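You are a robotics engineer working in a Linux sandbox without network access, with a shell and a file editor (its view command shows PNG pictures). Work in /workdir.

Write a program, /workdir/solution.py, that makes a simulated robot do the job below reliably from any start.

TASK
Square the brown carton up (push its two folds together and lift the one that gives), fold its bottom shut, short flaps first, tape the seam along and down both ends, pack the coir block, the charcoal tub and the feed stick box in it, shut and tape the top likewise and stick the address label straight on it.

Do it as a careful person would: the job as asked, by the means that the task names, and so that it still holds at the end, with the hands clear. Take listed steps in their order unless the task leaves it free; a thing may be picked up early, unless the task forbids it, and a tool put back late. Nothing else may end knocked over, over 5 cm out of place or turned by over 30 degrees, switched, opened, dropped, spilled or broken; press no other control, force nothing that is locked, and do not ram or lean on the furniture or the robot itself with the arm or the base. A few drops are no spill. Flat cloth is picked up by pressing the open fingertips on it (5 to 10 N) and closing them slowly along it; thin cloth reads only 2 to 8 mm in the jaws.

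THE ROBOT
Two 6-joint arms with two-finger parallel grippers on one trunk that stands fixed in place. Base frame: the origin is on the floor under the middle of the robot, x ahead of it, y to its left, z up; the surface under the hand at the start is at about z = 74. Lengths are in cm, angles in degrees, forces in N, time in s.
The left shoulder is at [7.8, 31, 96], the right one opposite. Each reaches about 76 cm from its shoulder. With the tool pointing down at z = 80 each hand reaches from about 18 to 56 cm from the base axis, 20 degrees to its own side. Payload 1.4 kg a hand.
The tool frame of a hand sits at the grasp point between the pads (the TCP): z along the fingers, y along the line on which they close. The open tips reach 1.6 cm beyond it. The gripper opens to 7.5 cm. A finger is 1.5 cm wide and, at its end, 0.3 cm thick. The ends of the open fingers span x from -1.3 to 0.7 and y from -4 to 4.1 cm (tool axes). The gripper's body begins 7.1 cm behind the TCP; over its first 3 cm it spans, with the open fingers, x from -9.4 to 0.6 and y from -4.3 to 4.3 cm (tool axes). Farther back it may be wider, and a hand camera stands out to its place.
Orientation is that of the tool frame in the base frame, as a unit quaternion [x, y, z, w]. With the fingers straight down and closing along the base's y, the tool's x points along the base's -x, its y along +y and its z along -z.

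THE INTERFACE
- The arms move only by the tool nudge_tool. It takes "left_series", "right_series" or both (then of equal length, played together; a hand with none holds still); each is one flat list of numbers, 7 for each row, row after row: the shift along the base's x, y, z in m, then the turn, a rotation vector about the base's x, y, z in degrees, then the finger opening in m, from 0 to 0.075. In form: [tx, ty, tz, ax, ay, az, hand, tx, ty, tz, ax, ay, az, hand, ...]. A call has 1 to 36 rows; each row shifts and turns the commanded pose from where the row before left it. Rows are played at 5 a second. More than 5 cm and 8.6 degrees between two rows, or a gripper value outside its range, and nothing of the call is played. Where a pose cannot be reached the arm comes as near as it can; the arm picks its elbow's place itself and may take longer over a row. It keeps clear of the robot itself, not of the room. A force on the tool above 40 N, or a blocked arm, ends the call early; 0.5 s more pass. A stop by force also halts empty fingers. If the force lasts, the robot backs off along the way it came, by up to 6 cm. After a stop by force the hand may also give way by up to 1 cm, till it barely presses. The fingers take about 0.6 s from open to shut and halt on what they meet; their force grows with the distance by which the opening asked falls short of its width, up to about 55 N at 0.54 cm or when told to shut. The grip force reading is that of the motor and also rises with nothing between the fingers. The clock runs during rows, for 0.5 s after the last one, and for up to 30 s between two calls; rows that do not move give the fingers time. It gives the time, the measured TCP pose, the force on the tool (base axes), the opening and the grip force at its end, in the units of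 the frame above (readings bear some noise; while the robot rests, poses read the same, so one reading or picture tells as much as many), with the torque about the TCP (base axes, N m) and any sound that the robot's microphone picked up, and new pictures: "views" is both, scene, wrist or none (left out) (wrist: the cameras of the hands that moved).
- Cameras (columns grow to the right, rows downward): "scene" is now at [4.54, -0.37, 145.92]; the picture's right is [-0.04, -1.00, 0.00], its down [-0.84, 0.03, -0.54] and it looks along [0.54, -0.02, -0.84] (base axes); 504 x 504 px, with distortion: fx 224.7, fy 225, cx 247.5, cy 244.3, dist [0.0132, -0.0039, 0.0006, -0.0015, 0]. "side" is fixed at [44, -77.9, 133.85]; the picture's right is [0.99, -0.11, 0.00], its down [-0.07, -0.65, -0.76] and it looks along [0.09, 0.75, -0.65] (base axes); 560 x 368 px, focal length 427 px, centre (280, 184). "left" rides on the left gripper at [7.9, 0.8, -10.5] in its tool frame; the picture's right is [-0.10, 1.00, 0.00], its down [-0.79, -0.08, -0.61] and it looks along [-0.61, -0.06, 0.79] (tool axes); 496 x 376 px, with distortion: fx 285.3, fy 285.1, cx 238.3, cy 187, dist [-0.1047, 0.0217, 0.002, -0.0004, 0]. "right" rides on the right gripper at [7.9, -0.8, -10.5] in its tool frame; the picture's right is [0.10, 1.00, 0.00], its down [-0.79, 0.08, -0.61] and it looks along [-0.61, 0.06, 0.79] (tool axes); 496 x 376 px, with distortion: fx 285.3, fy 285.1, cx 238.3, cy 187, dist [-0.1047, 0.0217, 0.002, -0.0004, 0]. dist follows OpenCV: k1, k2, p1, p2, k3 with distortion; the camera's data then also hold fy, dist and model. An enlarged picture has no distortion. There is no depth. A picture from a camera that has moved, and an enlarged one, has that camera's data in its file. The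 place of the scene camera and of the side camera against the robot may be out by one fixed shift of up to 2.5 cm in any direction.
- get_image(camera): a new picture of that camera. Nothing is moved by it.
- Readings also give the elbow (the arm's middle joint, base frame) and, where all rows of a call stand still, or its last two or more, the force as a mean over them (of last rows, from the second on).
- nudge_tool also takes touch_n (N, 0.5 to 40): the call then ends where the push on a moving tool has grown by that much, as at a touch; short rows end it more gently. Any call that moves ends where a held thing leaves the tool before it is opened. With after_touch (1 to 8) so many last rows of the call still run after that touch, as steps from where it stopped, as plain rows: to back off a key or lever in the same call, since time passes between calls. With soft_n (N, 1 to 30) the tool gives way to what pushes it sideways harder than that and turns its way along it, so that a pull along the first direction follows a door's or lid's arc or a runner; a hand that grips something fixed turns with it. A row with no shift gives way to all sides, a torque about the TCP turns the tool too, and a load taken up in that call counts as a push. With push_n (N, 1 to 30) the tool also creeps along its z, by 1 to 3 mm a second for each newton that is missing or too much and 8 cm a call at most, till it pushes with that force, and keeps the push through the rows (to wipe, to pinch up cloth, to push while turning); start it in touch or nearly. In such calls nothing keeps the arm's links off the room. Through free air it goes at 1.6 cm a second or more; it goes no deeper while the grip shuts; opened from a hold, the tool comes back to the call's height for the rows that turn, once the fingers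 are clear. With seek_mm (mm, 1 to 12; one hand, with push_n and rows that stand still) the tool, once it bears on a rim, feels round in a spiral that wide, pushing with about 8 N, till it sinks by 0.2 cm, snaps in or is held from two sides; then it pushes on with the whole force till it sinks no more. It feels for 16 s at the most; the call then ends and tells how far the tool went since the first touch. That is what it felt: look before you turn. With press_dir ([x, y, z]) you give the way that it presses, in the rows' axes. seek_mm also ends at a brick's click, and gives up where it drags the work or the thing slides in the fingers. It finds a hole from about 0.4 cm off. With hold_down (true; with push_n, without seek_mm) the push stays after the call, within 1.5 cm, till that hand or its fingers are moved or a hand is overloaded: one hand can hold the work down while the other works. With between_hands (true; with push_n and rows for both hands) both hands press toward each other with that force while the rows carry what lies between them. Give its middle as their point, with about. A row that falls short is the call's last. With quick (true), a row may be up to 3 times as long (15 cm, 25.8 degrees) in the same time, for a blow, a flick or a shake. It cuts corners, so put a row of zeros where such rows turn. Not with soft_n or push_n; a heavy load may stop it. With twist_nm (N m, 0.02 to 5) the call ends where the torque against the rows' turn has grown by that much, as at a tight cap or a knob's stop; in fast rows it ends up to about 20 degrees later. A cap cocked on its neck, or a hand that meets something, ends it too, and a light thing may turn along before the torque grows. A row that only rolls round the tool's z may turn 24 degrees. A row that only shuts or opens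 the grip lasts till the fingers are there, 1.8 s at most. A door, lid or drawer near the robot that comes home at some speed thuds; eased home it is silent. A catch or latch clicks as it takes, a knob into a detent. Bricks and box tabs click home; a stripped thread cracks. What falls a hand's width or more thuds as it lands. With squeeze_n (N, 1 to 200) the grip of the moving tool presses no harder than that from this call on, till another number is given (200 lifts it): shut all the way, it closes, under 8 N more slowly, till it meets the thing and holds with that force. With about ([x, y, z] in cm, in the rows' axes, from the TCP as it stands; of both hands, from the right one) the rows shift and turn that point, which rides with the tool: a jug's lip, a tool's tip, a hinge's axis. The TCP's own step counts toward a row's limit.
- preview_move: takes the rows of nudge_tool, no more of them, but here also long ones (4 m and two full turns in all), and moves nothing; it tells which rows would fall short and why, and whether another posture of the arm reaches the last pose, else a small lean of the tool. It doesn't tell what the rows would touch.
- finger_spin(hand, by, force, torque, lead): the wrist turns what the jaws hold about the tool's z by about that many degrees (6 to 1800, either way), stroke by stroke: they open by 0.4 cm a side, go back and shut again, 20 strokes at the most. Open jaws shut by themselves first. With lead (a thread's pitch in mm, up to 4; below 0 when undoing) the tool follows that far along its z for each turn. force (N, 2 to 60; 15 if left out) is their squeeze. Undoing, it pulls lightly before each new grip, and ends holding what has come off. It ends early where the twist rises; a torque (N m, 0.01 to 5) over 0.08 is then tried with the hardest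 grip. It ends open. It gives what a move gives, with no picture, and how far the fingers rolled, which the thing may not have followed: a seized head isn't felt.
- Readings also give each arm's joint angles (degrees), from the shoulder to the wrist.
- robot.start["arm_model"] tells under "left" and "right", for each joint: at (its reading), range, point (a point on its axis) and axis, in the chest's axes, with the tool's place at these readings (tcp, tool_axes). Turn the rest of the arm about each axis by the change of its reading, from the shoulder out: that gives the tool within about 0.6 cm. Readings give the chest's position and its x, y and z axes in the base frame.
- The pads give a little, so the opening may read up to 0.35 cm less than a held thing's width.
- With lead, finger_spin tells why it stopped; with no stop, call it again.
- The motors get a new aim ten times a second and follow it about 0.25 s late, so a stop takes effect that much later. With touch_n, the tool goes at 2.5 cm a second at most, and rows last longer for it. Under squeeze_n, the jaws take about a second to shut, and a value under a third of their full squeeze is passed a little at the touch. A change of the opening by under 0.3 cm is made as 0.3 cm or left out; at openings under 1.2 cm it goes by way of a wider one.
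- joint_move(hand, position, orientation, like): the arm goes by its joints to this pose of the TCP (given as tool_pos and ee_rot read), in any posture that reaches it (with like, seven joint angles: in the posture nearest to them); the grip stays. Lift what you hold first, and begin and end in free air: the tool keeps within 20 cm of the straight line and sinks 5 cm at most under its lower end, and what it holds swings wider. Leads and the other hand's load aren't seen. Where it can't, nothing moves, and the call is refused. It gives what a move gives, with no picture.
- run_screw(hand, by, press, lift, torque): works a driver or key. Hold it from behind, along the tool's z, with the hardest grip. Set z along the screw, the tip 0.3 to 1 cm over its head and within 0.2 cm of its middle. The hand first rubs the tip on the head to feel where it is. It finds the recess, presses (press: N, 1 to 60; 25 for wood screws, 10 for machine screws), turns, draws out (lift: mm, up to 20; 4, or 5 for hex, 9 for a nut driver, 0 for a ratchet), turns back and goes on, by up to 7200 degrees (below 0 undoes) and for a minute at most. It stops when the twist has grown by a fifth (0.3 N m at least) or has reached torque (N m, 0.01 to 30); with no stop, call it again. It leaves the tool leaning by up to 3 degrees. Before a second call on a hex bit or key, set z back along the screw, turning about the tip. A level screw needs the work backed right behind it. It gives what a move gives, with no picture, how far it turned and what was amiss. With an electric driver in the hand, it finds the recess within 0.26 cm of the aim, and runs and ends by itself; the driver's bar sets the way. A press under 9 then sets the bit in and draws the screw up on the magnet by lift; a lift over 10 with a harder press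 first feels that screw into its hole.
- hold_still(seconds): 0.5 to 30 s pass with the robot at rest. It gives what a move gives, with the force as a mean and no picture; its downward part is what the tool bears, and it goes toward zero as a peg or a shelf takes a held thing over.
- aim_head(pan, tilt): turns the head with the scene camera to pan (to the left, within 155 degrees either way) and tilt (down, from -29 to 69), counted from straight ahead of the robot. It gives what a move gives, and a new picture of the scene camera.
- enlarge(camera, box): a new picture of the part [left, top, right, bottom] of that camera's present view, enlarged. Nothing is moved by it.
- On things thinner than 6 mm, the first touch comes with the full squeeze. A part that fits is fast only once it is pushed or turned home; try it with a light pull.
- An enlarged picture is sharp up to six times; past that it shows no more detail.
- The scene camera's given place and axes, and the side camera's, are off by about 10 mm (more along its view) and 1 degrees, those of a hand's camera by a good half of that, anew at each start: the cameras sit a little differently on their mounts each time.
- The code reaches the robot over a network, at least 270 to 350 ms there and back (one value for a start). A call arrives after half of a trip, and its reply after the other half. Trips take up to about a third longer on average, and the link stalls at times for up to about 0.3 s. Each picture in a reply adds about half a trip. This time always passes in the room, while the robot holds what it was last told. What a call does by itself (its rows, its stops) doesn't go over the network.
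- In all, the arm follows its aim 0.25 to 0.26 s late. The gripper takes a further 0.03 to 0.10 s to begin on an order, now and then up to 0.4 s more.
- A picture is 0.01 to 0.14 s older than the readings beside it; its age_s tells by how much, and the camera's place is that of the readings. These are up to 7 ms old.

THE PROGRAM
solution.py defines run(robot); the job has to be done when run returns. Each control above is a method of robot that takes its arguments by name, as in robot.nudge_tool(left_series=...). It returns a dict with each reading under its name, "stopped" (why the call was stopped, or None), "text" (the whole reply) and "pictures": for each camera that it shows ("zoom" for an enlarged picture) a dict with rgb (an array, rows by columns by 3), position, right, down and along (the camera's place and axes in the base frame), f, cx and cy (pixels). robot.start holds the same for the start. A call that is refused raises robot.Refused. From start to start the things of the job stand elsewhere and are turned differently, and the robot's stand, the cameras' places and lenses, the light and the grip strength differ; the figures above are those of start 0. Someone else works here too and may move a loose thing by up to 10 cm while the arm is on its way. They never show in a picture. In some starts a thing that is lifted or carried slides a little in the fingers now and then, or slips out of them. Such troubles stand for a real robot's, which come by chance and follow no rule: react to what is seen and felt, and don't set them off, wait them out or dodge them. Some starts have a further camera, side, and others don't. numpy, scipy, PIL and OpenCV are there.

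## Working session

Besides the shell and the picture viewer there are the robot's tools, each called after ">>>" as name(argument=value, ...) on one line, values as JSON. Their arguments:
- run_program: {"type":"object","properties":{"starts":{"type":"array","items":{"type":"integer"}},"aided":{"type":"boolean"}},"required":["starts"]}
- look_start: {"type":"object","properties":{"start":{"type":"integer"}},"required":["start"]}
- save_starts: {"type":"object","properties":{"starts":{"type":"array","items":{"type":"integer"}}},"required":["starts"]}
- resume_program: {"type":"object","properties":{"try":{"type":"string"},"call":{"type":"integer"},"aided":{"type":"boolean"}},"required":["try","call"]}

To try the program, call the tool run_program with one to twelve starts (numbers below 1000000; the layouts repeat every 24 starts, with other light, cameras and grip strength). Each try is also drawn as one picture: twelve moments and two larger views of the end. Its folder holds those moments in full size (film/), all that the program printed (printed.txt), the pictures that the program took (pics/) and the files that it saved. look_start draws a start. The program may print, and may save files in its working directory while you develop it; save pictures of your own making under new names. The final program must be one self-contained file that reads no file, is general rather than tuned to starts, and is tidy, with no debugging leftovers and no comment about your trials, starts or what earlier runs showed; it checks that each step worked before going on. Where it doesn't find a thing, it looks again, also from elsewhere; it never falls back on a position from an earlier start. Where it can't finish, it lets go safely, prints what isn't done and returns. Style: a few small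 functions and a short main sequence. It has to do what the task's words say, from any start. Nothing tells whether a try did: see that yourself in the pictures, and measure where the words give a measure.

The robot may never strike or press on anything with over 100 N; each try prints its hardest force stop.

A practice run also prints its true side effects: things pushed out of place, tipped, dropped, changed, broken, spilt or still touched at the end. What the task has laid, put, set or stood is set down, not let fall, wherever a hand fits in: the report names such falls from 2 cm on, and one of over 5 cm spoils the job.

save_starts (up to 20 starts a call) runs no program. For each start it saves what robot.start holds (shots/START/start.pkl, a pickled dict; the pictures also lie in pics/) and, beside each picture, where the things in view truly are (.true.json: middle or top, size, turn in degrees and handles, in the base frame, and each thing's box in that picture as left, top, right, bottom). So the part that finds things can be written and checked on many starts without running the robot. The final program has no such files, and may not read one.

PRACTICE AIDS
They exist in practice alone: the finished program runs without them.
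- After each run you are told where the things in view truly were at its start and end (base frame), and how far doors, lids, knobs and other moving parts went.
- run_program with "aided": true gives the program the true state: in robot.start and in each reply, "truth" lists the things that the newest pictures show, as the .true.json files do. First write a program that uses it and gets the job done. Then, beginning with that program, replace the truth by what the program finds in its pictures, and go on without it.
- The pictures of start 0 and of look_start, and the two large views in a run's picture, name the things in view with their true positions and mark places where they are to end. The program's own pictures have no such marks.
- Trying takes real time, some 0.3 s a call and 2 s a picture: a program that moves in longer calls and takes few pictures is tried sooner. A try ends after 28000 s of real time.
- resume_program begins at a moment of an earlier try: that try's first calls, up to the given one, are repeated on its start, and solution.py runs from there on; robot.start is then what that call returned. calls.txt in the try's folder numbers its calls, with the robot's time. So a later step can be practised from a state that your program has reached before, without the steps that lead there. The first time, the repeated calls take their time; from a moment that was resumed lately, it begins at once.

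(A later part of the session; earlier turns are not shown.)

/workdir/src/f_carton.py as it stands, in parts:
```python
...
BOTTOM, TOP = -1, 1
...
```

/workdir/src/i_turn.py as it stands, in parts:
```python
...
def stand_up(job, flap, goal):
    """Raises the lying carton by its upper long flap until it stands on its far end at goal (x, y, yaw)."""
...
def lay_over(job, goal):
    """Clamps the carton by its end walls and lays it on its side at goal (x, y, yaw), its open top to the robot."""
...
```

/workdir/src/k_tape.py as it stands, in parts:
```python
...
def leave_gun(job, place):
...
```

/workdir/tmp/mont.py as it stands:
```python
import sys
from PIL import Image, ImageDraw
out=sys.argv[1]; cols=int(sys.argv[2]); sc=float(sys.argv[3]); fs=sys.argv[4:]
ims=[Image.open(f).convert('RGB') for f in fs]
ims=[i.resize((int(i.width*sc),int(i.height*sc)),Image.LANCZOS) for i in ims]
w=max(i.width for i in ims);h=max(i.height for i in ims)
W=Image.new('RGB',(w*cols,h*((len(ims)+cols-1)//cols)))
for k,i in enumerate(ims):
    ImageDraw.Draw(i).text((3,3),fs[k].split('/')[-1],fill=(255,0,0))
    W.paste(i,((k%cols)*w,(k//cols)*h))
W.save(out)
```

```bash
cd /workdir; cat src/k_tape.py src/dev1.py src/harness.py tmp/e.py tmp/e_square.py; cat m
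```

```text
# ---------------------------------------------------------------- the tape gun

ROLL, ROLLER, GUN_WEIGHT, GUN_MIDDLE = vec(3.75, 0.95, 2.9), vec(14.2, -5.1, 3), 4.5, vec(2.5, 0, 2.7)
GUN_BALLS = np.array([(*(ROLL + 2.9 * heading(a)), 2.9) for a in range(0, 360, 45)]
                     + [(x, -1.7, 3, 1.6) for x in (-14, -11.5, -9, -6.5, -4)]
                     + [(14.2, -5.1, z, 1.25) for z in (1.2, 3, 4.6)] + [(12.5, -3, z, 0.8) for z in (0.8, 3, 5)])
GUN_BOXES = ([(Pose(ROLL, rot(Z, a)), vec(5, 2.1, 2.9)) for a in (0, 45, 90, 135)]
             + [(Pose((-8.75, -1.7, 3)), vec(6.55, 1.1, 1.6)), (Pose((13.5, -4.3, 2.9)), vec(2, 2, 2.9))])


def gun_grip(tilt, along, side):
    """The tool pose on the gun's handle; side is 1 with the hand's camera towards the roll, else -1."""
    return Pose((along, -1.7, 2.6), tool_axes(vec(sin(tilt), 0, -cos(tilt)), X * side))


TAPING_GRIP = gun_grip(10, -4.8, 1)


def expect_gun(job, pose):
    job.gun = pose
    job.space.things["gun"] = [(pose @ box, half) for box, half in GUN_BOXES]


def grip_rooms(job, gun, grip):
    """The margins of the open right hand on the lying gun and above it."""
    boxes = job.space.boxes(["gun"], [(gun @ box, half) for box, half in GUN_BOXES[:4]])
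    yield job.space.room("right", gun @ grip, boxes, 5) + 1
    yield job.space.room("right", gun @ grip + Z * 8, boxes, 5)
    yield job.space.boxes(["gun", "table"]).gaps(carried(gun, GUN_BALLS)).min() - 2


def take_gun(job, grip):
    rig, space = job.rig, job.space
    space.travel("right", job.gun @ grip + Z * 8, width=5)
    rig.move({"right": job.gun @ grip}, speed=1.5, rest=1)
    rig.set_grip("right", SHUT)
    job.gun_grip = grip
    del space.things["gun"]
    space.loads["right"] = carried(grip.inverse(), GUN_BALLS)
    rig.move({"right": rig.aim("right") + Z * 4}, speed=1.5)


def leave_gun(job, place):
    rig, space = job.rig, job.space
    space.travel("right", place @ job.gun_grip + Z * 4, speed=3)
    rig.move({"right": place @ job.gun_grip + Z * 0.2}, speed=0.7, rest=2)
    rig.set_grip("right", 5)
    rig.move({"right": place @ job.gun_grip + Z * 8}, speed=2)
    space.loads["right"] = np.zeros((0, 4))
    expect_gun(job, place)
    see_gun(job)


def move_gun(job, places):
    """Carries the gun to the first of these places that can be reached."""
    grips = [gun_grip(tilt, along, -1) for along in (-5, -6.5) for tilt in range(10, 51, 10)]
    options = list(product(range(len(places)), range(len(grips))))
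    place, grip = job.space.best(options, lambda o: chain(grip_rooms(job, job.gun, grips[o[1]]),
                                                          grip_rooms(job, places[o[0]], grips[o[1]])),
                                 "move the tape gun", lambda o: o[0] / 50 + o[1] / 20, enough=1.5)
    take_gun(job, grips[grip])
    leave_gun(job, places[place])


def lay_gun_ready(job):
    """Turns the gun on the table so that the hand can take it the way round that taping needs."""
    roll = job.gun @ ROLL
    places = [placed(vec(x, y, roll[2]), rot(Z, yaw), ROLL) for yaw in (50, 60, 70)
              for x in np.arange(job.edge + 15, roll[0] + 1, 3) for y in roll[1] + vec(-3, 0, 3, 6)]
    places = [place for place in places if min(grip_rooms(job, place, TAPING_GRIP)) > 1.5]
    move_gun(job, sorted(places, key=lambda place: norm(place @ ROLL - (48, -52, 77)) + bearing(place.axes[:, 0]) / 5))


# ---------------------------------------------------------------- taping

def seam_frame(carton, end):
    """The middle of the shut end's outer face, with y along the seam to the left and z up."""
    middle = carton.middle() + carton.pose.axes[:, 0] * end * (HEIGHT / 2 + CARD)
    return level(*middle[:2], carton.stance()[2], middle[2])


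def gun_pose(job, seam, along, height, lean):
    """The tool pose that puts the roller there, the handle leaning ahead of it."""
    down, ahead = seam.axes @ vec(0, -sin(lean), -cos(lean)), seam.axes @ vec(0, cos(lean), -sin(lean))
    return placed(seam @ vec(0, along, height), np.column_stack([down, -ahead, cross(ahead, down)]), ROLLER) @ job.gun_grip


def roll_along(job, seam, points, speed=0.8):
    """Leads the roller through points: along, height, lean, and its push along and upwards."""
    held = job.gun_grip.inverse()
    poses = [job.press("right", job.press("right", gun_pose(job, seam, *point[:3]), Z * GUN_WEIGHT, held @ GUN_MIDDLE),
                       seam.axes @ vec(0, *point[3:]), held @ ROLLER) for point in points]
    return job.rig.move({"right": poses}, speed=speed, rest=2)


def roller_place(job, seam):
    return seam.inverse() @ (job.rig.pose("right") @ (job.gun_grip.inverse() @ ROLLER))


def tape_first_end(job, seam):
    """Rolls the tape up the first wall till the roller is felt to slip over the edge; gives the seam as felt."""
    roll_along(job, seam, [(-14, -5.5, -25, 0, 0), (-12.5, -5.5, -25, 5, 0), (-12.5, -2.5, -25, 5, 0)])
    wall = roller_place(job, seam)[1]
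    gs(job,'wall')
    for height in np.arange(-1.8, 4, 0.7):
        roll_along(job, seam, [(-12.5, height, -25, 4, 0)])
        gs(job,'up %.1f'%height)
        if roller_place(job, seam)[1] > wall + 1.2:
            seam += Z * (height - 0.5)
            roll_along(job, seam, [(-9, 1.2, -15, 1, -8), (-6, 1.2, 0, 1, -10), (0, 1.2, 0, 1, -10)])
            return seam
    raise Failed("the tape gun did not get over the first edge")


def tape_last_end(job, seam):
    """Rolls on till the roller is felt to drop off the edge, then down the last wall."""
    roll_along(job, seam, [(4, 1.2, 20, 1, -10), (8.5, 1.2, 45, 1, -6)])
    top = roller_place(job, seam)[2]
    gs(job,'top')
    for along in np.arange(9.2, 16, 0.7):
        roll_along(job, seam, [(along, 1.2, 45, 1, -6)])
        gs(job,'on %.1f'%along)
        if roller_place(job, seam)[2] < top - 0.8:
            roll_along(job, seam, [(along + 0.8, -1.5, 45, -1, 0), (along + 0.8, -2, 45, -5, 0), (along + 0.8, -5.5, 45, -5, 0)])
            return along + 0.8
    raise Failed("the tape gun did not get over the last edge")


def hold_flaps(job, seam, end):
    """The open left hand presses both long flaps shut ahead of the gun."""
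    space, shut = job.space, job.around(job.carton.changed(flaps={(wall, end): 90 for wall in LONG}))
    gun = space.balls("right", gun_pose(job, seam, 0, 1.2, 0))

    def pose(o, height):
        return touching(seam @ vec(0, 8.5, height), seam.axes @ tool_axes(-Z * cos(o[0]) - Y * sin(o[0]), Y * o[1]), Z, OPEN)

    def rooms(o):
        yield space.room("left", pose(o, 0), shut, OPEN, gun, (pose(o, 0) @ TIP, 6))
        yield space.room("left", pose(o, 6.5), space.boxes(), OPEN)
    choice = space.best(product(range(10, 70, 5), (1, -1)), rooms, "hold the flaps", lambda o: abs(o[0] - 35) / 30)
    space.travel("left", pose(choice, 6.5), width=OPEN)
    job.rig.move({"left": [job.press("left", pose(choice, height), -Z * 22 * max(0, 1 - height / 4.5))
                           for height in range(5, -1, -1)]}, speed=0.6, rest=3)
    job.expect(job.carton.changed(flaps={(wall, end): 90 for wall in LONG}))
    return pose(choice, 0)


def hold_carton(job, seam):
    """The left fingertips press on the far flap, clear of the gun's way over the last edge."""
    space, boxes = job.space, job.space.boxes()
    gun = np.vstack([space.balls("right", gun_pose(job, seam, *point))
                     for point in ((0, 1.2, 0), (4, 1.2, 20), (8.5, 1.2, 45), (12.5, 0, 45), (12.5, -5.5, 45))])
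    turns = [axes for axes in tool_turns(72, 12) if axes[:, 2] @ seam.axes[:, 0] < 0.1]
    pose = lambda o: touching(seam @ vec(5.6, o[1], 0), o[0], Z)
    choice = space.best(product(turns, (2, 7)), lambda o: [space.room("left", pose(o), boxes, SHUT, gun, (pose(o) @ TIP, 6))],
                        "hold the carton", lambda o: 2 + 2 * o[0][2, 2], enough=1.5)
    space.travel("left", pose(choice) + Z * 2.5, width=SHUT)
    job.rig.move({"left": [pose(choice), job.press("left", pose(choice), -Z * 16)]}, speed=0.6, rest=2)
    return pose(choice)


def lift_off(job, pose):
    job.rig.move({"left": [pose, pose + Z * 3]}, speed=1)
np.set_printoptions(precision=2, suppress=True, linewidth=160)
def T(rig, cam='scene'):
    r=rig.robot.get_image(camera=cam); return {t['name']:t for t in r.get('truth') or []}
def angles(T):
    s=[]
    for n,t in T.items():
        if 'now' in t:
            w=n.split()[2:]; s.append('%s%s=%.0f'%('K' if w[0]=='back' else w[0][0].upper(),w[1][0],t['now']))
    return ' '.join(sorted(s,key=lambda a:a[1]+a[0]))
def flat_truth(T):
    b=T['brown carton back wall']; yaw=bearing(-np.array(b['axis'])); c=np.array(b['centre'])+15*heading(yaw+90); return level(c[0],c[1],yaw)
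def show(rig,tag,*hands):
    for h in hands or SIDE:
        p=rig.pose(h); a=rig.aim(h)
        print(tag,h[0],'t%.0f'%rig.state['t'],'pos',p.pos,'lag',p.pos-a.pos,rotvec(p.axes@a.axes.T).round(1),'F',rig.force(h),'w',rig.width(h),(rig.state['stopped'] or '')[:60])
def extra(rig):
    e=[l for l in rig.state['text'].split('\n') if not l.startswith(('stop','t:','left_','right_','chest','head')) and 'joints allow' not in l]
    if e: print('    ',' | '.join(e)[:300])
def save(name,view,*sets):
    im=view.rgb.copy()
    for pts,col in zip(sets,((255,0,0),(0,255,0),(0,0,255))):
        for p in view.pixels(np.reshape(pts,(-1,3))): cv2.circle(im,tuple(int(round(a)) for a in p),1,col,-1)
    cv2.imwrite(name+'.png',im[...,::-1])
def travel(rig,h,goal,**kw):
    return rig.move({h:rig.joint_way(h,rig.aim(h),goal)},speed=4,**kw)
def cal(job):
    rig=job.rig; carton=flat_truth({t['name']:t for t in rig.robot.start['truth']})
    S=Survey(rig,carton)
    rig.move({h:PARK[h] for h in SIDE},speed=4)
    S.add(rig.zoom(carton@(FLAT_CORNERS*1.25)),45)
    for h in ('right','left'):
        views=[]
        for k,pose in enumerate(survey_poses(rig,h,S.carton@FLAT_MIDDLE,7)):
            travel(rig,h,pose,rest=2); v=rig.look(h); views.append(v)
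            if k in(0,3,6): find_mount(rig.arms[h],views); rig.locate(v)
            if not S.add(v,66 if k<2 else 36): print('skip',h,k)
        travel(rig,h,PARK[h])
    job.flat=S.carton; job.T=T(rig)
def sidezoom(rig,centre,half):
    r=rig.robot; v=View(r.start['pictures']['side']); p=v.pixels(centre); k=half*v.focal[0]/norm(centre-v.camera.pos); kx=k*560/368
    r=r.enlarge(camera='side',box=[float(max(0,p[0]-kx)),float(max(0,p[1]-k)),float(min(560,p[0]+kx)),float(min(368,p[1]+k))])
    return {t['name']:t for t in r.get('truth') or []}
def box(c,h): return np.array([np.array(c)+vec(a,b,0)*h for a in(-1,1) for b in(-1,1)])
def ortho(view,origin,ex,ey,x0,x1,y0,y1,k=30,grid=True):
    "picture of the plane origin+x*ex+y*ey with a cm grid"
    xs=np.arange(x0,x1,1/k); ys=np.arange(y1,y0,-1/k); P=origin+xs[None,:,None]*ex+ys[:,None,None]*ey
    px=view.pixels(P).astype(np.float32); im=cv2.remap(view.rgb,px[...,0],px[...,1],cv2.INTER_CUBIC).copy()
    if grid:
        for x in range(int(np.ceil(x0)),int(x1)+1):
            for y in range(int(np.ceil(y0)),int(y1)+1): cv2.circle(im,(int((x-x0)*k),int((y1-y)*k)),2 if x%5==0 and y%5==0 else 1,(255,0,0) if x and y else (0,255,0),-1)
    return im
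def keep(name,obj):
    import pickle; pickle.dump(obj,open(name+'.pkl','wb'))
def tip(frame,p,axes,at=TIP): return placed(frame@vec(*p),frame.axes@axes,at)
def tipof(rig,h,frame,at=TIP): return frame.inverse()@(rig.pose(h)@at)
def st(rig,tag,frame,*hands):
    for h in hands or SIDE:
        print(tag,h[0],'tip',tipof(rig,h,frame),'cmd',frame.inverse()@(rig.aim(h)@TIP),'F',(rig.force(h)@frame.axes).round(0),(rig.state['stopped'] or '')[:40])
def zs(rig,c,h=20,tag=''):
    px=View(rig.robot.start['pictures']['scene']); v=rig.zoom(box(c,h)); t={t['name']:t for t in rig.robot.log[-1][3].get('truth') or []}
    print('  ',tag,angles(t),*['%s y%s t%s'%(x['centre'],x['yaw'],x['tilt']) for n,x in t.items() if n=='brown carton']); return t
_move=Rig.move
def _dbg(s,ways,**k):
    ok=_move(s,ways,**k)
    if not ok and not k.get('touch_n'): print('  !! call',s.robot.n,[l[:230] for l in s.state['text'].split('\n') if 'reach' in l or l.startswith('stop')],[s.state[h+'_joint angles'] for h in ways])
    return ok
Rig.move=_dbg
def allT(rig,cams=('scene','side')):
    t={}
    for c in cams:
        if c in rig.robot.start['pictures']: t.update(T(rig,c))
    return t
def fit_carton(t,prior):
    c=prior.changed(); obs={}
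    for n,x in t.items():
        if n.startswith('brown carton') and 'now' in x:
            w=n.split()[2:]
            if w[1]=='wall':
                c.angle=180-x['now'] if w[0]=='back' else x['now']; obs[w[0]]=x['centre']
            else:
                k=(w[0],BOTTOM if w[1]=='bottom' else TOP); c.flaps[k]=x['now']; obs[k]=x['centre']
    if 'brown carton' in t: obs['front']=t['brown carton']['centre']
    if len(obs)<3: print('few parts',list(obs)); return c
    P=c.changed(pose=Pose()).panels(); a=np.array([P[k][0].pos for k in obs]); b=np.array(list(obs.values()))
    R=Rotation.align_vectors(b-b.mean(0),a-a.mean(0))[0].as_matrix(); c.pose=Pose(b.mean(0)-R@a.mean(0),R); c.err=abs(c.pose@a-b).max(); return c
def cshow(c,tag=''):
    print('  ',tag,'carton',c.stance().round(1),'roll %.0f z %.1f'%(np.degrees(c.pose.axes[2,1]),c.corners()[:,2].min()-TABLE),'ang %.1f'%c.angle,' '.join('%s%s=%.0f'%(k[0][0],'bt'[k[1]>0],a) for k,a in sorted(c.flaps.items(),key=lambda i:i[0][::-1]) if abs(a)>1.5))
def see(job,tag='',h=22,side=False):
    "true carton state, from a scene zoom's truth"
    if DRY: return {}
    rig=job.rig; c=job.carton.pose@vec(0,0,7); rig.zoom(box(c,h)); t={t['name']:t for t in rig.robot.log[-1][3].get('truth') or []}
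    if side: t.update(sidezoom(rig,c,h*.8))
    job.carton=fit_carton(t,job.carton); job.expect(job.carton); cshow(job.carton,tag); return t
def tbox(x,grow=0): return (level(*x['centre'][:2],x['yaw'],x['centre'][2]),np.array(x['size'])/2+grow)
def setup(job):
    rig=job.rig; job.space=S=Space(rig); job.carton=Carton(job.flat); t=job.T=allT(rig)
    for n in('coir block','charcoal tub','feed stick box','green tape gun'): S.things[n]=[tbox(t[n])]
    l=t['address label']; S.things['feeder']=[(level(*l['centre'][:2],l['yaw']+90,77.75)@Pose((1.5,0,0)),vec(7.5,6,3.8))]
    S.things['carton']=job.carton.boxes(); see(job,'start')
DRY=False
def why(S,h,pose,boxes,width,other=None):
    q,m=S.rig.arms[h].joints(pose); b=S.balls(h,pose,width,q); g=boxes.gaps(b)
    return 'q%s m%.0f box%.1f@%d stand%.1f'%(q.round(0),m,g.min(),g.argmin(),S.stand.gaps(b[:-2]).min())+('' if other is None else ' other%.1f'%ball_gap(b,other))
_best=Space.best
def _best2(options,rooms,what,*a,**k):
    options=list(options)
    try:
        t0=time.time(); o=_best(options,rooms,what,*a,**k)
        print('   >',what,[(x[:,2].round(1),x[:,0].round(1)) if getattr(x,'shape',0)==(3,3) else x for x in (o if isinstance(o,tuple) else [o])],'room %.1f'%min(rooms(o)),'%.0fs'%(time.time()-t0)); return o
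    except Failed:
        R=sorted([(-min(r),i,r) for i,o in enumerate(options) for r in [list(rooms(o))]])
        for _,i,r in R[:3]: print('  no',what,options[i],np.array(r))
        raise
Space.best=staticmethod(_best2)

def see_carton(job): see(job,side=True)
def see_gun(job):
    if DRY: return
    rig=job.rig; c=job.gun.pos; rig.zoom(box(c,20)); t={t['name']:t for t in rig.robot.log[-1][3].get('truth') or []}
    if 'green tape gun' not in t: t=sidezoom(rig,c,18)
    if 'green tape gun' in t: x=t['green tape gun']; print('  gun want',job.gun.pos,round(bearing(job.gun.axes[:,0])),'is',x['centre'],x['yaw'],x.get('tilt')); expect_gun(job,level(*x['centre'][:2],x['yaw']))

import pickle as _pk, traceback as _tb, sys as _sys, types as _ty, time
class _Count:
    def __init__(s,robot,n,start): s._r=robot; s.n=n; s.start=start; s.Refused=robot.Refused; s.log=[]
    def __getattr__(s,name):
        def call(**kw):
            s.n+=1; r=getattr(s._r,name)(**kw); s.log.append((s.n,name,kw,r)); return r
        return call
def _reg():
    m=_ty.ModuleType('sol'); _sys.modules['sol']=m
    for k,v in list(globals().items()):
        if isinstance(v,type) and v.__module__ in(__name__,'builtins','sol') and k[0].isupper() and k!='Rotation':
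            try: v.__module__='sol'; setattr(m,k,v)
            except TypeError: pass
def run(robot):
    _reg()
    if _RESUME:
        n,start,job=_pk.load(open(_RESUME,'rb')); r=_Count(robot,n,start); job.rig.robot=r; job.rig.state=robot.start if 'left_tool_pos' in robot.start else job.rig.state
    else:
        r=_Count(robot,0,robot.start); job=Job(r)
    try:
        for step in PLAN:
            step(job); job.rig.robot=None
            _pk.dump((r.n,r.start,job),open('ck_%s.pkl'%step.__name__,'wb')); job.rig.robot=r
            print('-- %s done, call %d, t %.0f'%(step.__name__,r.n,job.rig.state['t']))
    except Exception:
        print(_tb.format_exc()[-900:])
    if _LOG: _pk.dump(r.log,open('log.pkl','wb'))
    if _AWAY: robot.aim_head(pan=120,tilt=0)
def init(job):
    job.edge=29; job.space.things.pop('green tape gun'); expect_gun(job,level(46.9,-49,5)); job.home=job.gun; job.place=vec(43,-20,30)
def up(job): stand_up(job,('back',BOTTOM),job.place)
def pre(job): crease(job,('left',BOTTOM)); crease(job,('right',BOTTOM))
def probe(job,h): show(job.rig,'probe',h); see(job,side=True)
def shorts(job): push_short_flaps(job,BOTTOM)
def overb(job): overbend(job,('left',BOTTOM)); overbend(job,('right',BOTTOM))
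def longs(job): assert DRY or min(job.carton.flaps[w,BOTTOM] for w in SHORT)>82; crease(job,('front',BOTTOM)); crease(job,('back',BOTTOM))
def gunturn(job): job.park('left'); lay_gun_ready(job)
def gs(job,tag):
    if DRY: return
    rig=job.rig; F=job.seam; g=F.inverse()@rig.pose('right')@job.gun_grip.inverse()
    print(tag,'roller',g@ROLLER,'lean %.0f'%np.degrees(np.arctan2(-g.axes[1,0],-g.axes[2,0])),'F',(rig.force('right')@F.axes).round(0),'L',tipof(rig,'left',F),(rig.force('left')@F.axes).round(0),(rig.state['stopped'] or '')[:50],[l for l in rig.state['text'].split('\n') if 'heard' in l])
def gunpick(job,end=BOTTOM):
    take_gun(job,TAPING_GRIP); see(job); job.seam=F=seam_frame(job.carton,end); job.space.travel('right',gun_pose(job,F,-16,-5,-22)); gs(job,'ready')
def first(job,end=BOTTOM):
    F=job.seam; job.held=hold_flaps(job,F,end); gs(job,'held'); see(job); job.seam=F=seam_frame(job.carton,end) if not DRY else F
    job.seam=tape_first_end(job,F) if not DRY else (roll_along(job,F,[(0,1.2,0,0,0)]),F)[1]; gs(job,'half'); see(job)
def hold2(job):
    lift_off(job,job.held); job.held=hold_carton(job,job.seam); gs(job,'hold2'); see(job,side=True)
def second(job):
    F=job.seam
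    job.along=tape_last_end(job,F) if not DRY else 12.5; gs(job,'down'); see(job)
def cut(job):
    F=job.seam
    for l in(35,25,15): roll_along(job,F,[(job.along,-5.5,l,-5,0)]); gs(job,'cut')
    roll_along(job,F,[(15,-5.5,20,0,0),(16,3,20,0,0),(0,6,0,0,0)],1.5); gs(job,'off'); lift_off(job,job.held); see(job)
    job.park('left'); job.space.travel('right',job.gun@job.gun_grip+Z*10); see(job,side=True)
G0=level(46.9,-49,5); ROLLER=vec(14.2,-5.1,3.0)
def grasp(t,x=-5.5): return Pose((x,-1.7,2.6),tool_axes(vec(sin(t),0,-cos(t)),-X))
def gun_at(p,d,lean):
    gx=-(Z*cos(lean)+d*sin(lean)); gy=-d*cos(lean)+Z*sin(lean)
    return placed(p,np.column_stack([gx,gy,cross(gx,gy)]),ROLLER)
def gs(job,tag):
    rig=job.rig; g=rig.pose('right')@job.g.inverse(); a=rig.aim('right')@job.g.inverse()
    print(tag,'roller',g@ROLLER,'cmd',a@ROLLER,'F',rig.force('right').round(0),'T',rig.state['right_torque'],'w',rig.width('right'),(rig.state['stopped'] or '')[:50]); extra(rig)

def ease(job):
    rig,S=job.rig,job.space; F=job.flat; c=Carton(F); L,R=rig.arms['left'],rig.arms['right']
    LA=tool_axes(vec(sin(32),-.15,-cos(32)),Y); hold=lambda u,w:tip(F,(u,0,w),LA)
    RA=tool_axes(vec(0,sin(8),-cos(8)),-X)
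    at=lambda th,d:tip(F,(-3,-11-15*cos(th)-.2+d,max(.15,15*sin(th)-.3-th/70)),RA)
    push=lambda th,f:R.pressing(at(th,0),F.axes@vec(0,f,2*(th>3)))
    S.travel('right',at(0,-1)+Z*8,width=0); rig.move({'right':at(0,-1)+Z*1},speed=2); rig.move({'right':at(0,-1)-Z*1.5},speed=.3,touch_n=7); st(rig,'table',F,'right')
    S.travel('left',hold(-13.8,4),width=0); rig.move({'left':hold(-13.8,-1.5)},speed=.3,touch_n=7); z0=tipof(rig,'left',F)[2]; st(rig,'table',F,'left')
    H=lambda f:L.pressing(hold(-12.0,z0+.3),F.axes@vec(0,-f,-16))
    rig.move({'left':[hold(-13.8,z0+.65),hold(-12.0,z0+.65),hold(-12.0,z0+.2),H(0)]},speed=.4,rest=2); st(rig,'hold',F,'left')
    rig.move({'right':[at(0,-1),push(0,7)],'left':[H(0),H(3)]},speed=.5,rest=1); st(rig,'push',F)
    for a,b in((4,30),(30,60),(60,85)):
        rig.move({'right':[push(th,np.interp(th,(20,60),(7,3))) for th in np.linspace(a,b,7)]},speed=.6,rest=1); st(rig,'arc%d'%b,F); see(job)
    rig.move({'right':[at(70,0),at(55,0),at(36,0),at(36,-2.5)+Z*3],'left':[H(2),H(0),H(0),H(0)]},speed=1); rig.move({'left':[hold(-12,.5),hold(-13.5,2),hold(-17,5)]},speed=1); see(job,'released')
    assert job.carton.angle>8 or DRY
BACK=vec(-2.2,0,-.2)


def bend(job,top,shift):
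    rig,S=job.rig,job.space; c=job.carton; F=c.pose; th0=c.angle; L,R=rig.arms['left'],rig.arms['right']
    RA=tool_axes(vec(0,sin(40),-cos(40)),-X); UP=TIP+vec(0,1.5,0)*np.sign(RA[1,1])
    slide=lambda th:-shift*min(1,max(0,(th-th0)/(95-th0)))
    LA=lambda th:tool_axes(vec(.3,0,0)+rot(X,-np.interp(th,(40,90,110),(20,40,50)))@-Z,-X)
    left=lambda th,f,d=0:L.pressing(tip(F,(-1,11.1+.3/sin(th)-.9/np.tan(np.radians(th))+slide(th)-d,1.3),LA(th)),F.axes@vec(0,-f,0))
    over=lambda th:np.interp(th,(35,50,70,90,110),(4,3.3,2.5,2,1.5))
    height=lambda th:.7+15*sin(th)
    right=lambda th,f,d=0,z=None:R.pressing(tip(F,(-1,-11-15*cos(th)+over(th)+slide(th)+d,z or height(th)),RA,UP),F.axes@vec(0,f,0))
    S.travel('left',left(th0,0,-1)+Z*8,width=0); rig.move({'left':left(th0,0,-1)},speed=1.5)
    S.travel('right',right(th0,0,-6)+Z*2,width=3); rig.move({'right':[right(th0,0,-5)+Z*.6,right(th0,0,-1)+Z*.3]},speed=1.5); st(rig,'at',F); see(job,'at',side=True)
    ths=np.linspace(th0,108,16)
    rig.move({'left':[left(t,2) for t in ths],'right':[right(t,2,0,height(min(t,90))) for t in ths]},speed=.8,rest=1); st(rig,'sq',F); see(job,'108',side=True)
    rig.move({'right':[right(111,1),right(116,0),right(116,0)],'left':[left(110,0),left(110,0,-2),left(110,0,-5)+Z*2]},speed=.8)
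    rig.move({'left':left(110,0,-13)+Z*16}); see(job,'left off')
    rig.move({'right':[right(a,0) for a in np.linspace(116,top,6)]},speed=.8,rest=2); st(rig,'top',F,'right'); see(job,'top')
    rig.move({'right':[right(a,0) for a in np.linspace(top,95,8)]+[right(95,0,-3)+Z*4]},speed=1.2)
    see(job,'released')
def square(job): bend(job,142,8)
#!/usr/bin/env python3
"""m step1,step2,.. [RUN CKPT] [+log] [+stay] : builds solution.py = src/[a-y]_*.py + dev1 + tmp/e.py + harness"""
import sys,glob,os,pickle,pickletools
os.chdir('/workdir'); fl=[x for x in sys.argv[1:] if x[0]=='+']; a=[x for x in sys.argv[1:] if x[0]!='+']
src=''.join(open(f).read() for f in sorted(glob.glob('src/[a-y]_*.py'))+['src/dev1.py','tmp/e.py'])
res=None
if len(a)>1:
    runs=[r for r in sorted(glob.glob('/workdir/runs/*'+('' if a[1]=='last' else a[1]+'*'))) if os.path.exists(r+'/ck_%s.pkl'%a[2])]
    res=runs[-1]+'/ck_%s.pkl'%a[2]
    n=next(arg for op,arg,_ in pickletools.genops(open(res,'rb')) if op.name.startswith('BININT'))
    print('resume',os.path.basename(runs[-1]),'call',n)
open('solution.py','w').write(src+'\nPLAN=[%s]\n_RESUME=%r\n_LOG=%r\n_AWAY=%r\n'%(a[0],res,'+log' in fl,'+away' in fl)+open('src/harness.py').read())
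compile(open('solution.py').read(),'solution.py','exec')
if '+nodry' not in fl: os.system('python3 tmp/dry.py 0'+(' +v' if '+v' in fl else ''))
```

```bash
cd /workdir; cat tmp/last.sh; ./tmp/last.sh 3 0.9 3 zoom; cat tmp/dry.py; ls runs | tail -3
```

```text
#!/bin/bash
# usage: last.sh cols scale [n last pics]
R=$(ls -d /workdir/runs/* | tail -1); cd $R/pics
python3 /workdir/tmp/mont.py /workdir/tmp/a.png $1 $2 $(ls *.png | grep -v ^000 | grep -E "${4:-zoom}" | tail -${3:-12})
echo $R; tail -1 $R/calls.txt
/workdir/runs/059_start0
200 530.2 s enlarge
"""dry run of solution.py on a kinematic mock (no contacts; pictures are the start's)"""
import sys,os,pickle,copy,numpy as np
os.makedirs('/tmp/dry',exist_ok=True); os.chdir('/tmp/dry')
g={'__name__':'sol'}; exec(compile(open('/workdir/solution.py').read(),'solution.py','exec'),g); globals().update({k:v for k,v in g.items() if k[0]!='_'})
g['DRY']=True
class Refused(Exception): pass
class Mock:
    Refused=Refused
    def __init__(s):
        g['_reg']()
        if g['_RESUME']: n,s.s0,job=pickle.load(open(g['_RESUME'],'rb')); st=job.rig.state
        else: st=s.s0=pickle.load(open('/workdir/shots/%s/start.pkl'%(sys.argv[1] if sys.argv[1:] else 0),'rb'))
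        s.start=dict(st); s.st=dict(st)
        s.p={h:(job.rig.sent[h] if g['_RESUME'] else Pose(st[h+'_tool_pos'],Rotation.from_quat(st[h+'_ee_rot']).as_matrix())) for h in SIDE}
    def out(s,**k):
        for h,p in s.p.items(): s.st[h+'_tool_pos']=list(p.pos); s.st[h+'_ee_rot']=list(Rotation.from_matrix(p.axes).as_quat())
        s.st.update(stopped=None,text=''); return dict(s.st,**k)
    def nudge_tool(s,**k):
        text=''
        for h in SIDE:
            if h+'_series' in k:
                R=np.reshape(k[h+'_series'],(-1,7)); assert 1<=len(R)<=36
                for r in R:
                    assert norm(r[:3])<=.05 and norm(r[3:6])<=8.6,('row too long',r)
                    s.p[h]=Pose(s.p[h].pos+r[:3]*100,from_rotvec(r[3:6])@s.p[h].axes); q,m=joints_for(h,s.p[h])
                    if m<-2.5 and not text: text='!'; print('   DRY: limit',h,q.round(0),round(m))
                s.st[h+'_gripper_width']=R[-1,6]*100; s.st['t']+=len(R)*.2/(1+('left_series' in k and 'right_series' in k))
        return s.out()
    def get_image(s,camera): return s.out(pictures={camera:s.s0['pictures'][camera]})
    def enlarge(s,camera,box): return s.out(pictures={'zoom':s.s0['pictures'][camera]})
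    def __getattr__(s,n): return lambda **k: s.out()
import io,contextlib
b=io.StringIO()
with contextlib.redirect_stdout(b): g['run'](Mock())
o=b.getvalue().split('\n'); tb=[i for i,l in enumerate(o) if 'Traceback' in l or l.startswith('  File')]
print('\n'.join([l for l in (o[:tb[0]] if tb else o) if 'DRY' in l or l.startswith('--') or '+v' in sys.argv]+(o[tb[0]:] if tb else [])))
057_start0
058_start0
059_start0
```

View /workdir/tmp/a.png

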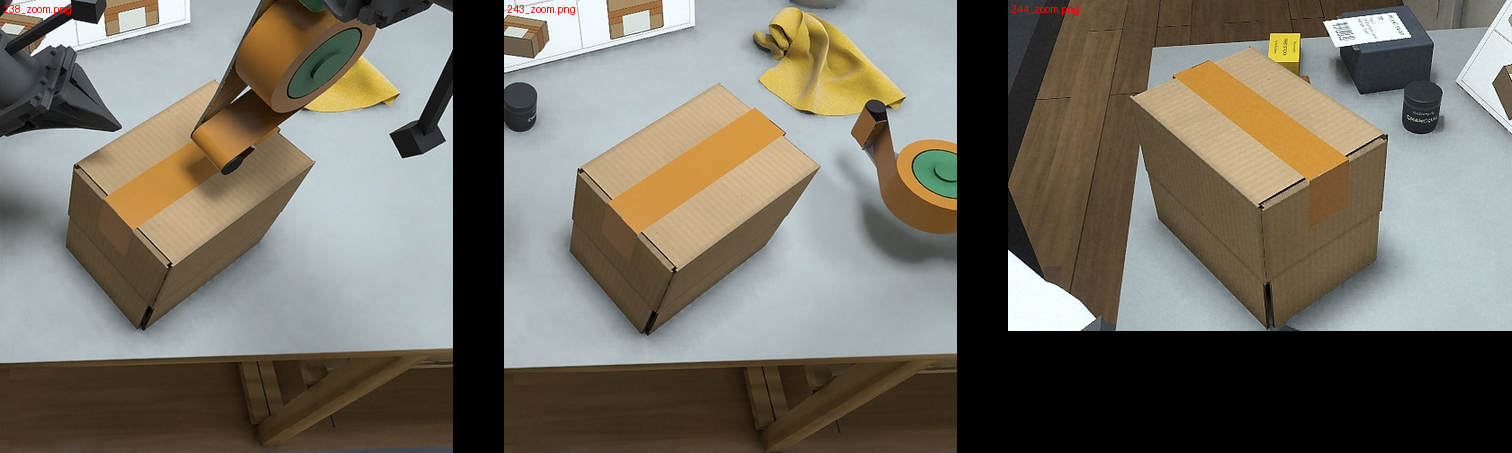

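```bash
cd /workdir; cat >> tmp/e.py <<'E'
def leave(job): leave_gun(job,job.gun)
def flip(job): lay_over(job,(45,-20,20))
def up2(job): stand_up(job,('front',TOP),job.place)
E
./m leave,flip,up2 059 cut +v
```

```text
-- leave done, call 204, t 533
   > clamp the carton [20, 135, -1] room 2.6 0s
   > clamp the carton [(array([ 0.4,  0.5, -0.8]), array([0.5, 0.6, 0.6]))] room 2.0 0s
-- flip done, call 211, t 551
   > stand the carton up ['left', -4, -60, -1] room 0.7 0s
-- up2 done, call 221, t 581

resume 059_start0 call 200
```

>>> resume_program(try="059_start0", call=200, aided=true)

```text
start 0: the program ran to its end; ended at 565 s after 14 calls; force stops 0; side effects: none; picture: runs/060_start0/film.png
truly, at the start (base frame, cm): coir block middle [48.6, 3.6, 75.8], turned 7.0 degrees; brown carton inside top [40.8, -13.5, 81.8], turned -93.0 degrees; charcoal tub middle [68.4, -2.0, 76.8], turned -6.0 degrees; feed stick box middle [50.8, 15.9, 75.5], turned -97.0 degrees; address label middle [62.9, 12.0, 81.5], turned -83.0 degrees; brown carton back bottom flap middle [35.5, -28.2, 75.1], turned to 0.0 degrees (shut 90.0, open 0.0); brown carton front bottom flap middle [36.3, -13.2, 74.2], turned to 0.0 degrees (shut 90.0, open 0.0); brown carton right bottom flap middle [35.7, -31.7, 74.4], turned to -0.0 degrees (shut 90.0, open 0.0); brown carton left bottom flap middle [36.9, -9.7, 74.8], turned to 0.0 degrees (shut 90.0, open 0.0); brown carton back wall middle [44.4, -28.7, 75.1], turned to 178.0 degrees (shut 90.0, open 0.0); brown carton right wall middle [44.1, -32.2, 74.4], turned to 2.0 degrees (shut 90.0, open 0.0); brown carton left wall middle [45.4, -10.2, 74.8], turned to 2.0 degrees (shut 90.0, open 0.0); brown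 carton back top flap middle [53.2, -29.2, 75.1], turned to 0.0 degrees (shut 90.0, open 0.0); brown carton front top flap middle [54.1, -14.2, 74.2], turned to 0.0 degrees (shut 90.0, open 0.0); brown carton left top flap middle [53.9, -10.7, 74.8], turned to 0.0 degrees (shut 90.0, open 0.0); green tape gun middle [46.9, -49.0, 76.9], turned 5.0 degrees
truly, at the end (base frame, cm): brown carton middle [37.0, -22.9, 86.6], turned -72.0 degrees; coir block middle [48.8, 4.1, 75.8], turned 3.0 degrees; brown carton inside top [44.3, -20.6, 91.1], turned -72.0 degrees; charcoal tub middle [68.4, -2.0, 76.8], turned -6.0 degrees; feed stick box middle [50.8, 15.9, 75.5], turned -97.0 degrees; address label middle [62.9, 12.0, 81.5], turned -83.0 degrees; brown carton right wall middle [47.7, -31.3, 86.6], turned to 89.2 degrees (shut 90.0, open 0.0); brown carton right top flap middle [47.7, -31.3, 78.2], turned to -0.0 degrees (shut 90.0, open 0.0); brown carton left top flap middle [41.0, -10.0, 78.2], turned to 1.0 degrees (shut 90.0, open 0.0); brown carton left wall middle [41.0, -10.0, 86.6], turned to 89.2 degrees (shut 90.0, open 0.0); brown carton right bottom flap middle [46.6, -27.7, 91.3], turned to 90.0 degrees (shut 90.0, open 0.0); brown carton left bottom flap middle [42.1, -13.6, 91.3], turned to 90.0 degrees (shut 90.0, open 0.0); brown carton back wall middle [51.7, -18.4, 86.6], turned to 90.8 degrees (shut 90.0, open 0.0); brown carton back top flap middle [51.7, -18.4, 77.8], turned to 0.3 degrees (shut 90.0, open 0.0); brown carton front top flap middle [37.0, -22.9, 77.8], turned to 0.1 degrees (shut 90.0, open 0.0); brown carton back bottom flap middle [48.0, -19.6, 91.7], turned to 90.3 degrees (shut 90.0, open 0.0)
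truly, parts that move: brown carton back bottom flap turns from 90 (shut) to 0 (open) degrees: 0 at the start, -6.9 to 90.3 on the way, 90.3 at the end; brown carton front bottom flap turns from 90 (shut) to 0 (open) degrees: 0 at the start, -1.5 to 90.4 on the way, 90.3 at the end; brown carton right bottom flap turns from 90 (shut) to 0 (open) degrees: -0 at the start, -0 to 155.3 on the way, 90 at the end; brown carton left bottom flap turns from 90 (shut) to 0 (open) degrees: 0 at the start, 0 to 153.4 on the way, 90 at the end; brown carton back wall turns from 90 (shut) to 0 (open) degrees: 178 at the start, 90.3 to 178 on the way, 90.8 at the end; brown carton right wall turns from 90 (shut) to 0 (open) degrees: 2 at the start, 2 to 89.7 on the way, 89.2 at the end; brown carton left wall turns from 90 (shut) to 0 (open) degrees: 2 at the start, 2 to 89.7 on the way, 89.2 at the end; brown carton back top flap turns from 90 (shut) to 0 (open) degrees: 0 at the start, -0.4 to 3.3 on the way, 0.3 at the end
  gun want [ 45.3 -54.5  74. ] 50 is [45.7, -54.8, 76.9] 50.0 0
-- leave done, call 205, t 538
   > clamp the carton [20, 135, -1] room 2.6 0s
   > clamp the carton [(array([ 0.4,  0.5, -0.8]), array([0.5, 0.6, 0.6]))] room 2.0 0s
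    carton [ 44.3 -20.6  17.5  89.9] roll 0 z -0.1 ang 89.2 bb=90 fb=90 lb=90 rb=90
-- flip done, call 214, t 564
  no stand the carton up ('left', 8, -60, 1) [-1.76 -0.56 -1.51 -0.08 -1.44 -1.32]
  no stand the carton up ('left', 4, -70, 1) [-3.29 -3.03 -0.6  -0.75 -0.63 -0.51]
  no stand the carton up ('left', 4, -50, 1) [-3.5  -2.79 -1.79 -1.28 -1.71 -1.67]
Traceback (most recent call last):
  File "solution.py", line 1321, in run
    step(job); job.rig.robot=None
    ~~~~^^^^^
  File "solution.py", line 1293, in up2
    def up2(job): stand_up(job,('front',TOP),job.place)
                  ~~~~~~~~^^^^^^^^^^^^^^^^^^^^^^^^^^^^^
  File "solution.py", line 843, in stand_up
    choice = space.best(options, rooms, "stand the carton up", lambda o: abs(o[1]) / 10 + abs(o[2]) / 100)
  File "solution.py", line 1249, in _best2
    t0=time.time(); o=_best(options,rooms,what,*a,**k)
                      ~~~~~^^^^^^^^^^^^^^^^^^^^^^^^^^^
  File "solution.py", line 654, in best
    raise Failed("found no way to " + what)
sol.Failed: found no way to stand the carton up
```

View /workdir/runs/060_start0/film.png

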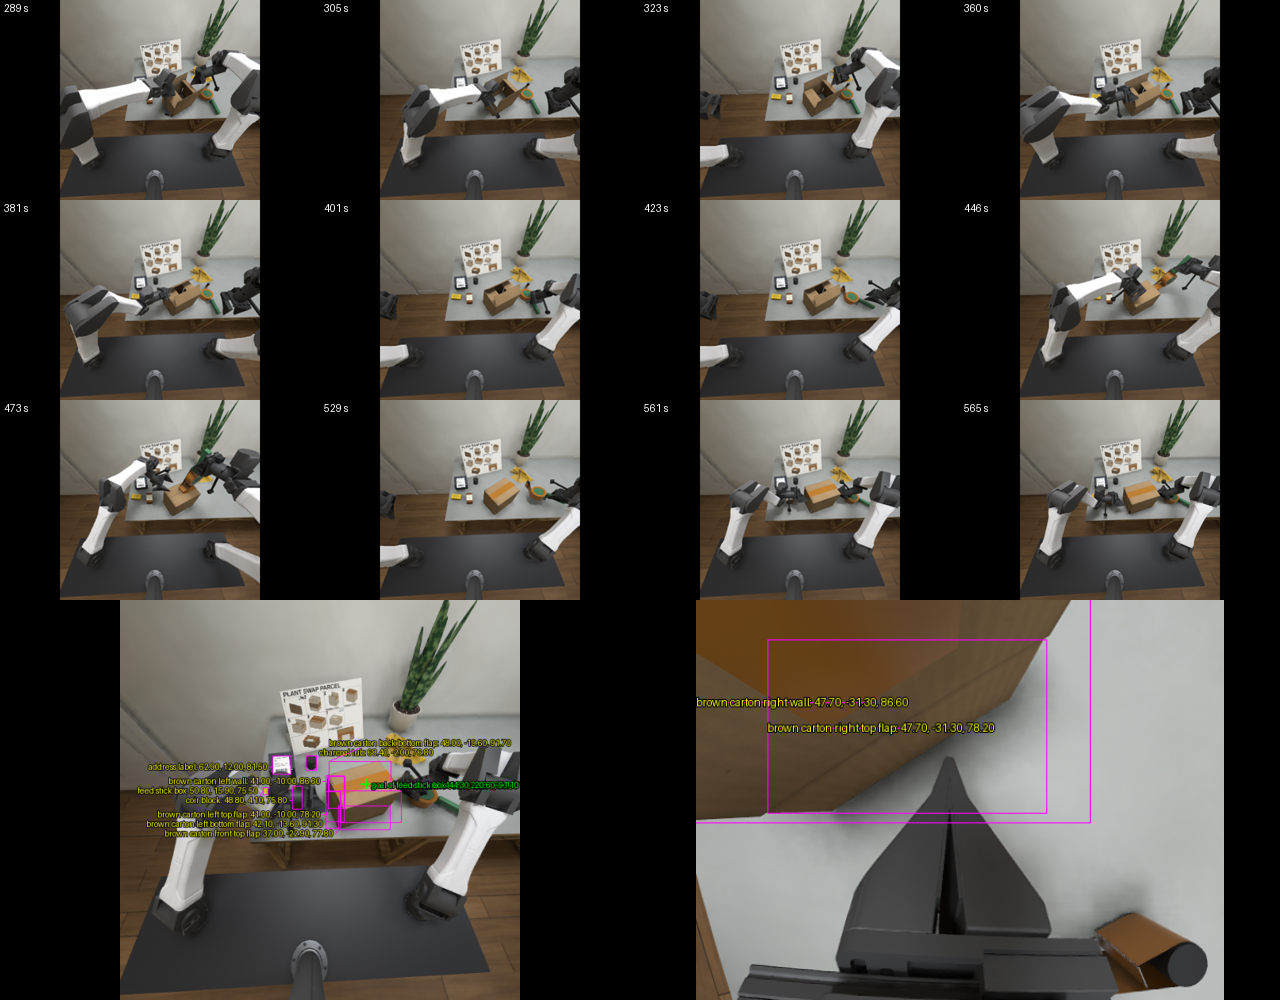

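```bash
cd /workdir; tail -16 runs/060_start0/calls.txt; ls runs/060_start0/film
```

```text
199 529.7 s enlarge
200 530.2 s enlarge
201 532.0 s nudge_tool
202 534.4 s nudge_tool
203 535.9 s nudge_tool
204 537.5 s nudge_tool
205 537.9 s enlarge
206 546.9 s nudge_tool
207 549.5 s nudge_tool
208 551.2 s nudge_tool
209 553.0 s nudge_tool
210 560.5 s nudge_tool
211 562.2 s nudge_tool
212 563.6 s nudge_tool
213 564.0 s enlarge
214 564.5 s enlarge
00_289s.png
01_305s.png
02_323s.png
03_360s.png
04_381s.png
05_401s.png
06_423s.png
07_446s.png
08_473s.png
09_529s.png
10_561s.png
11_565s.png
```

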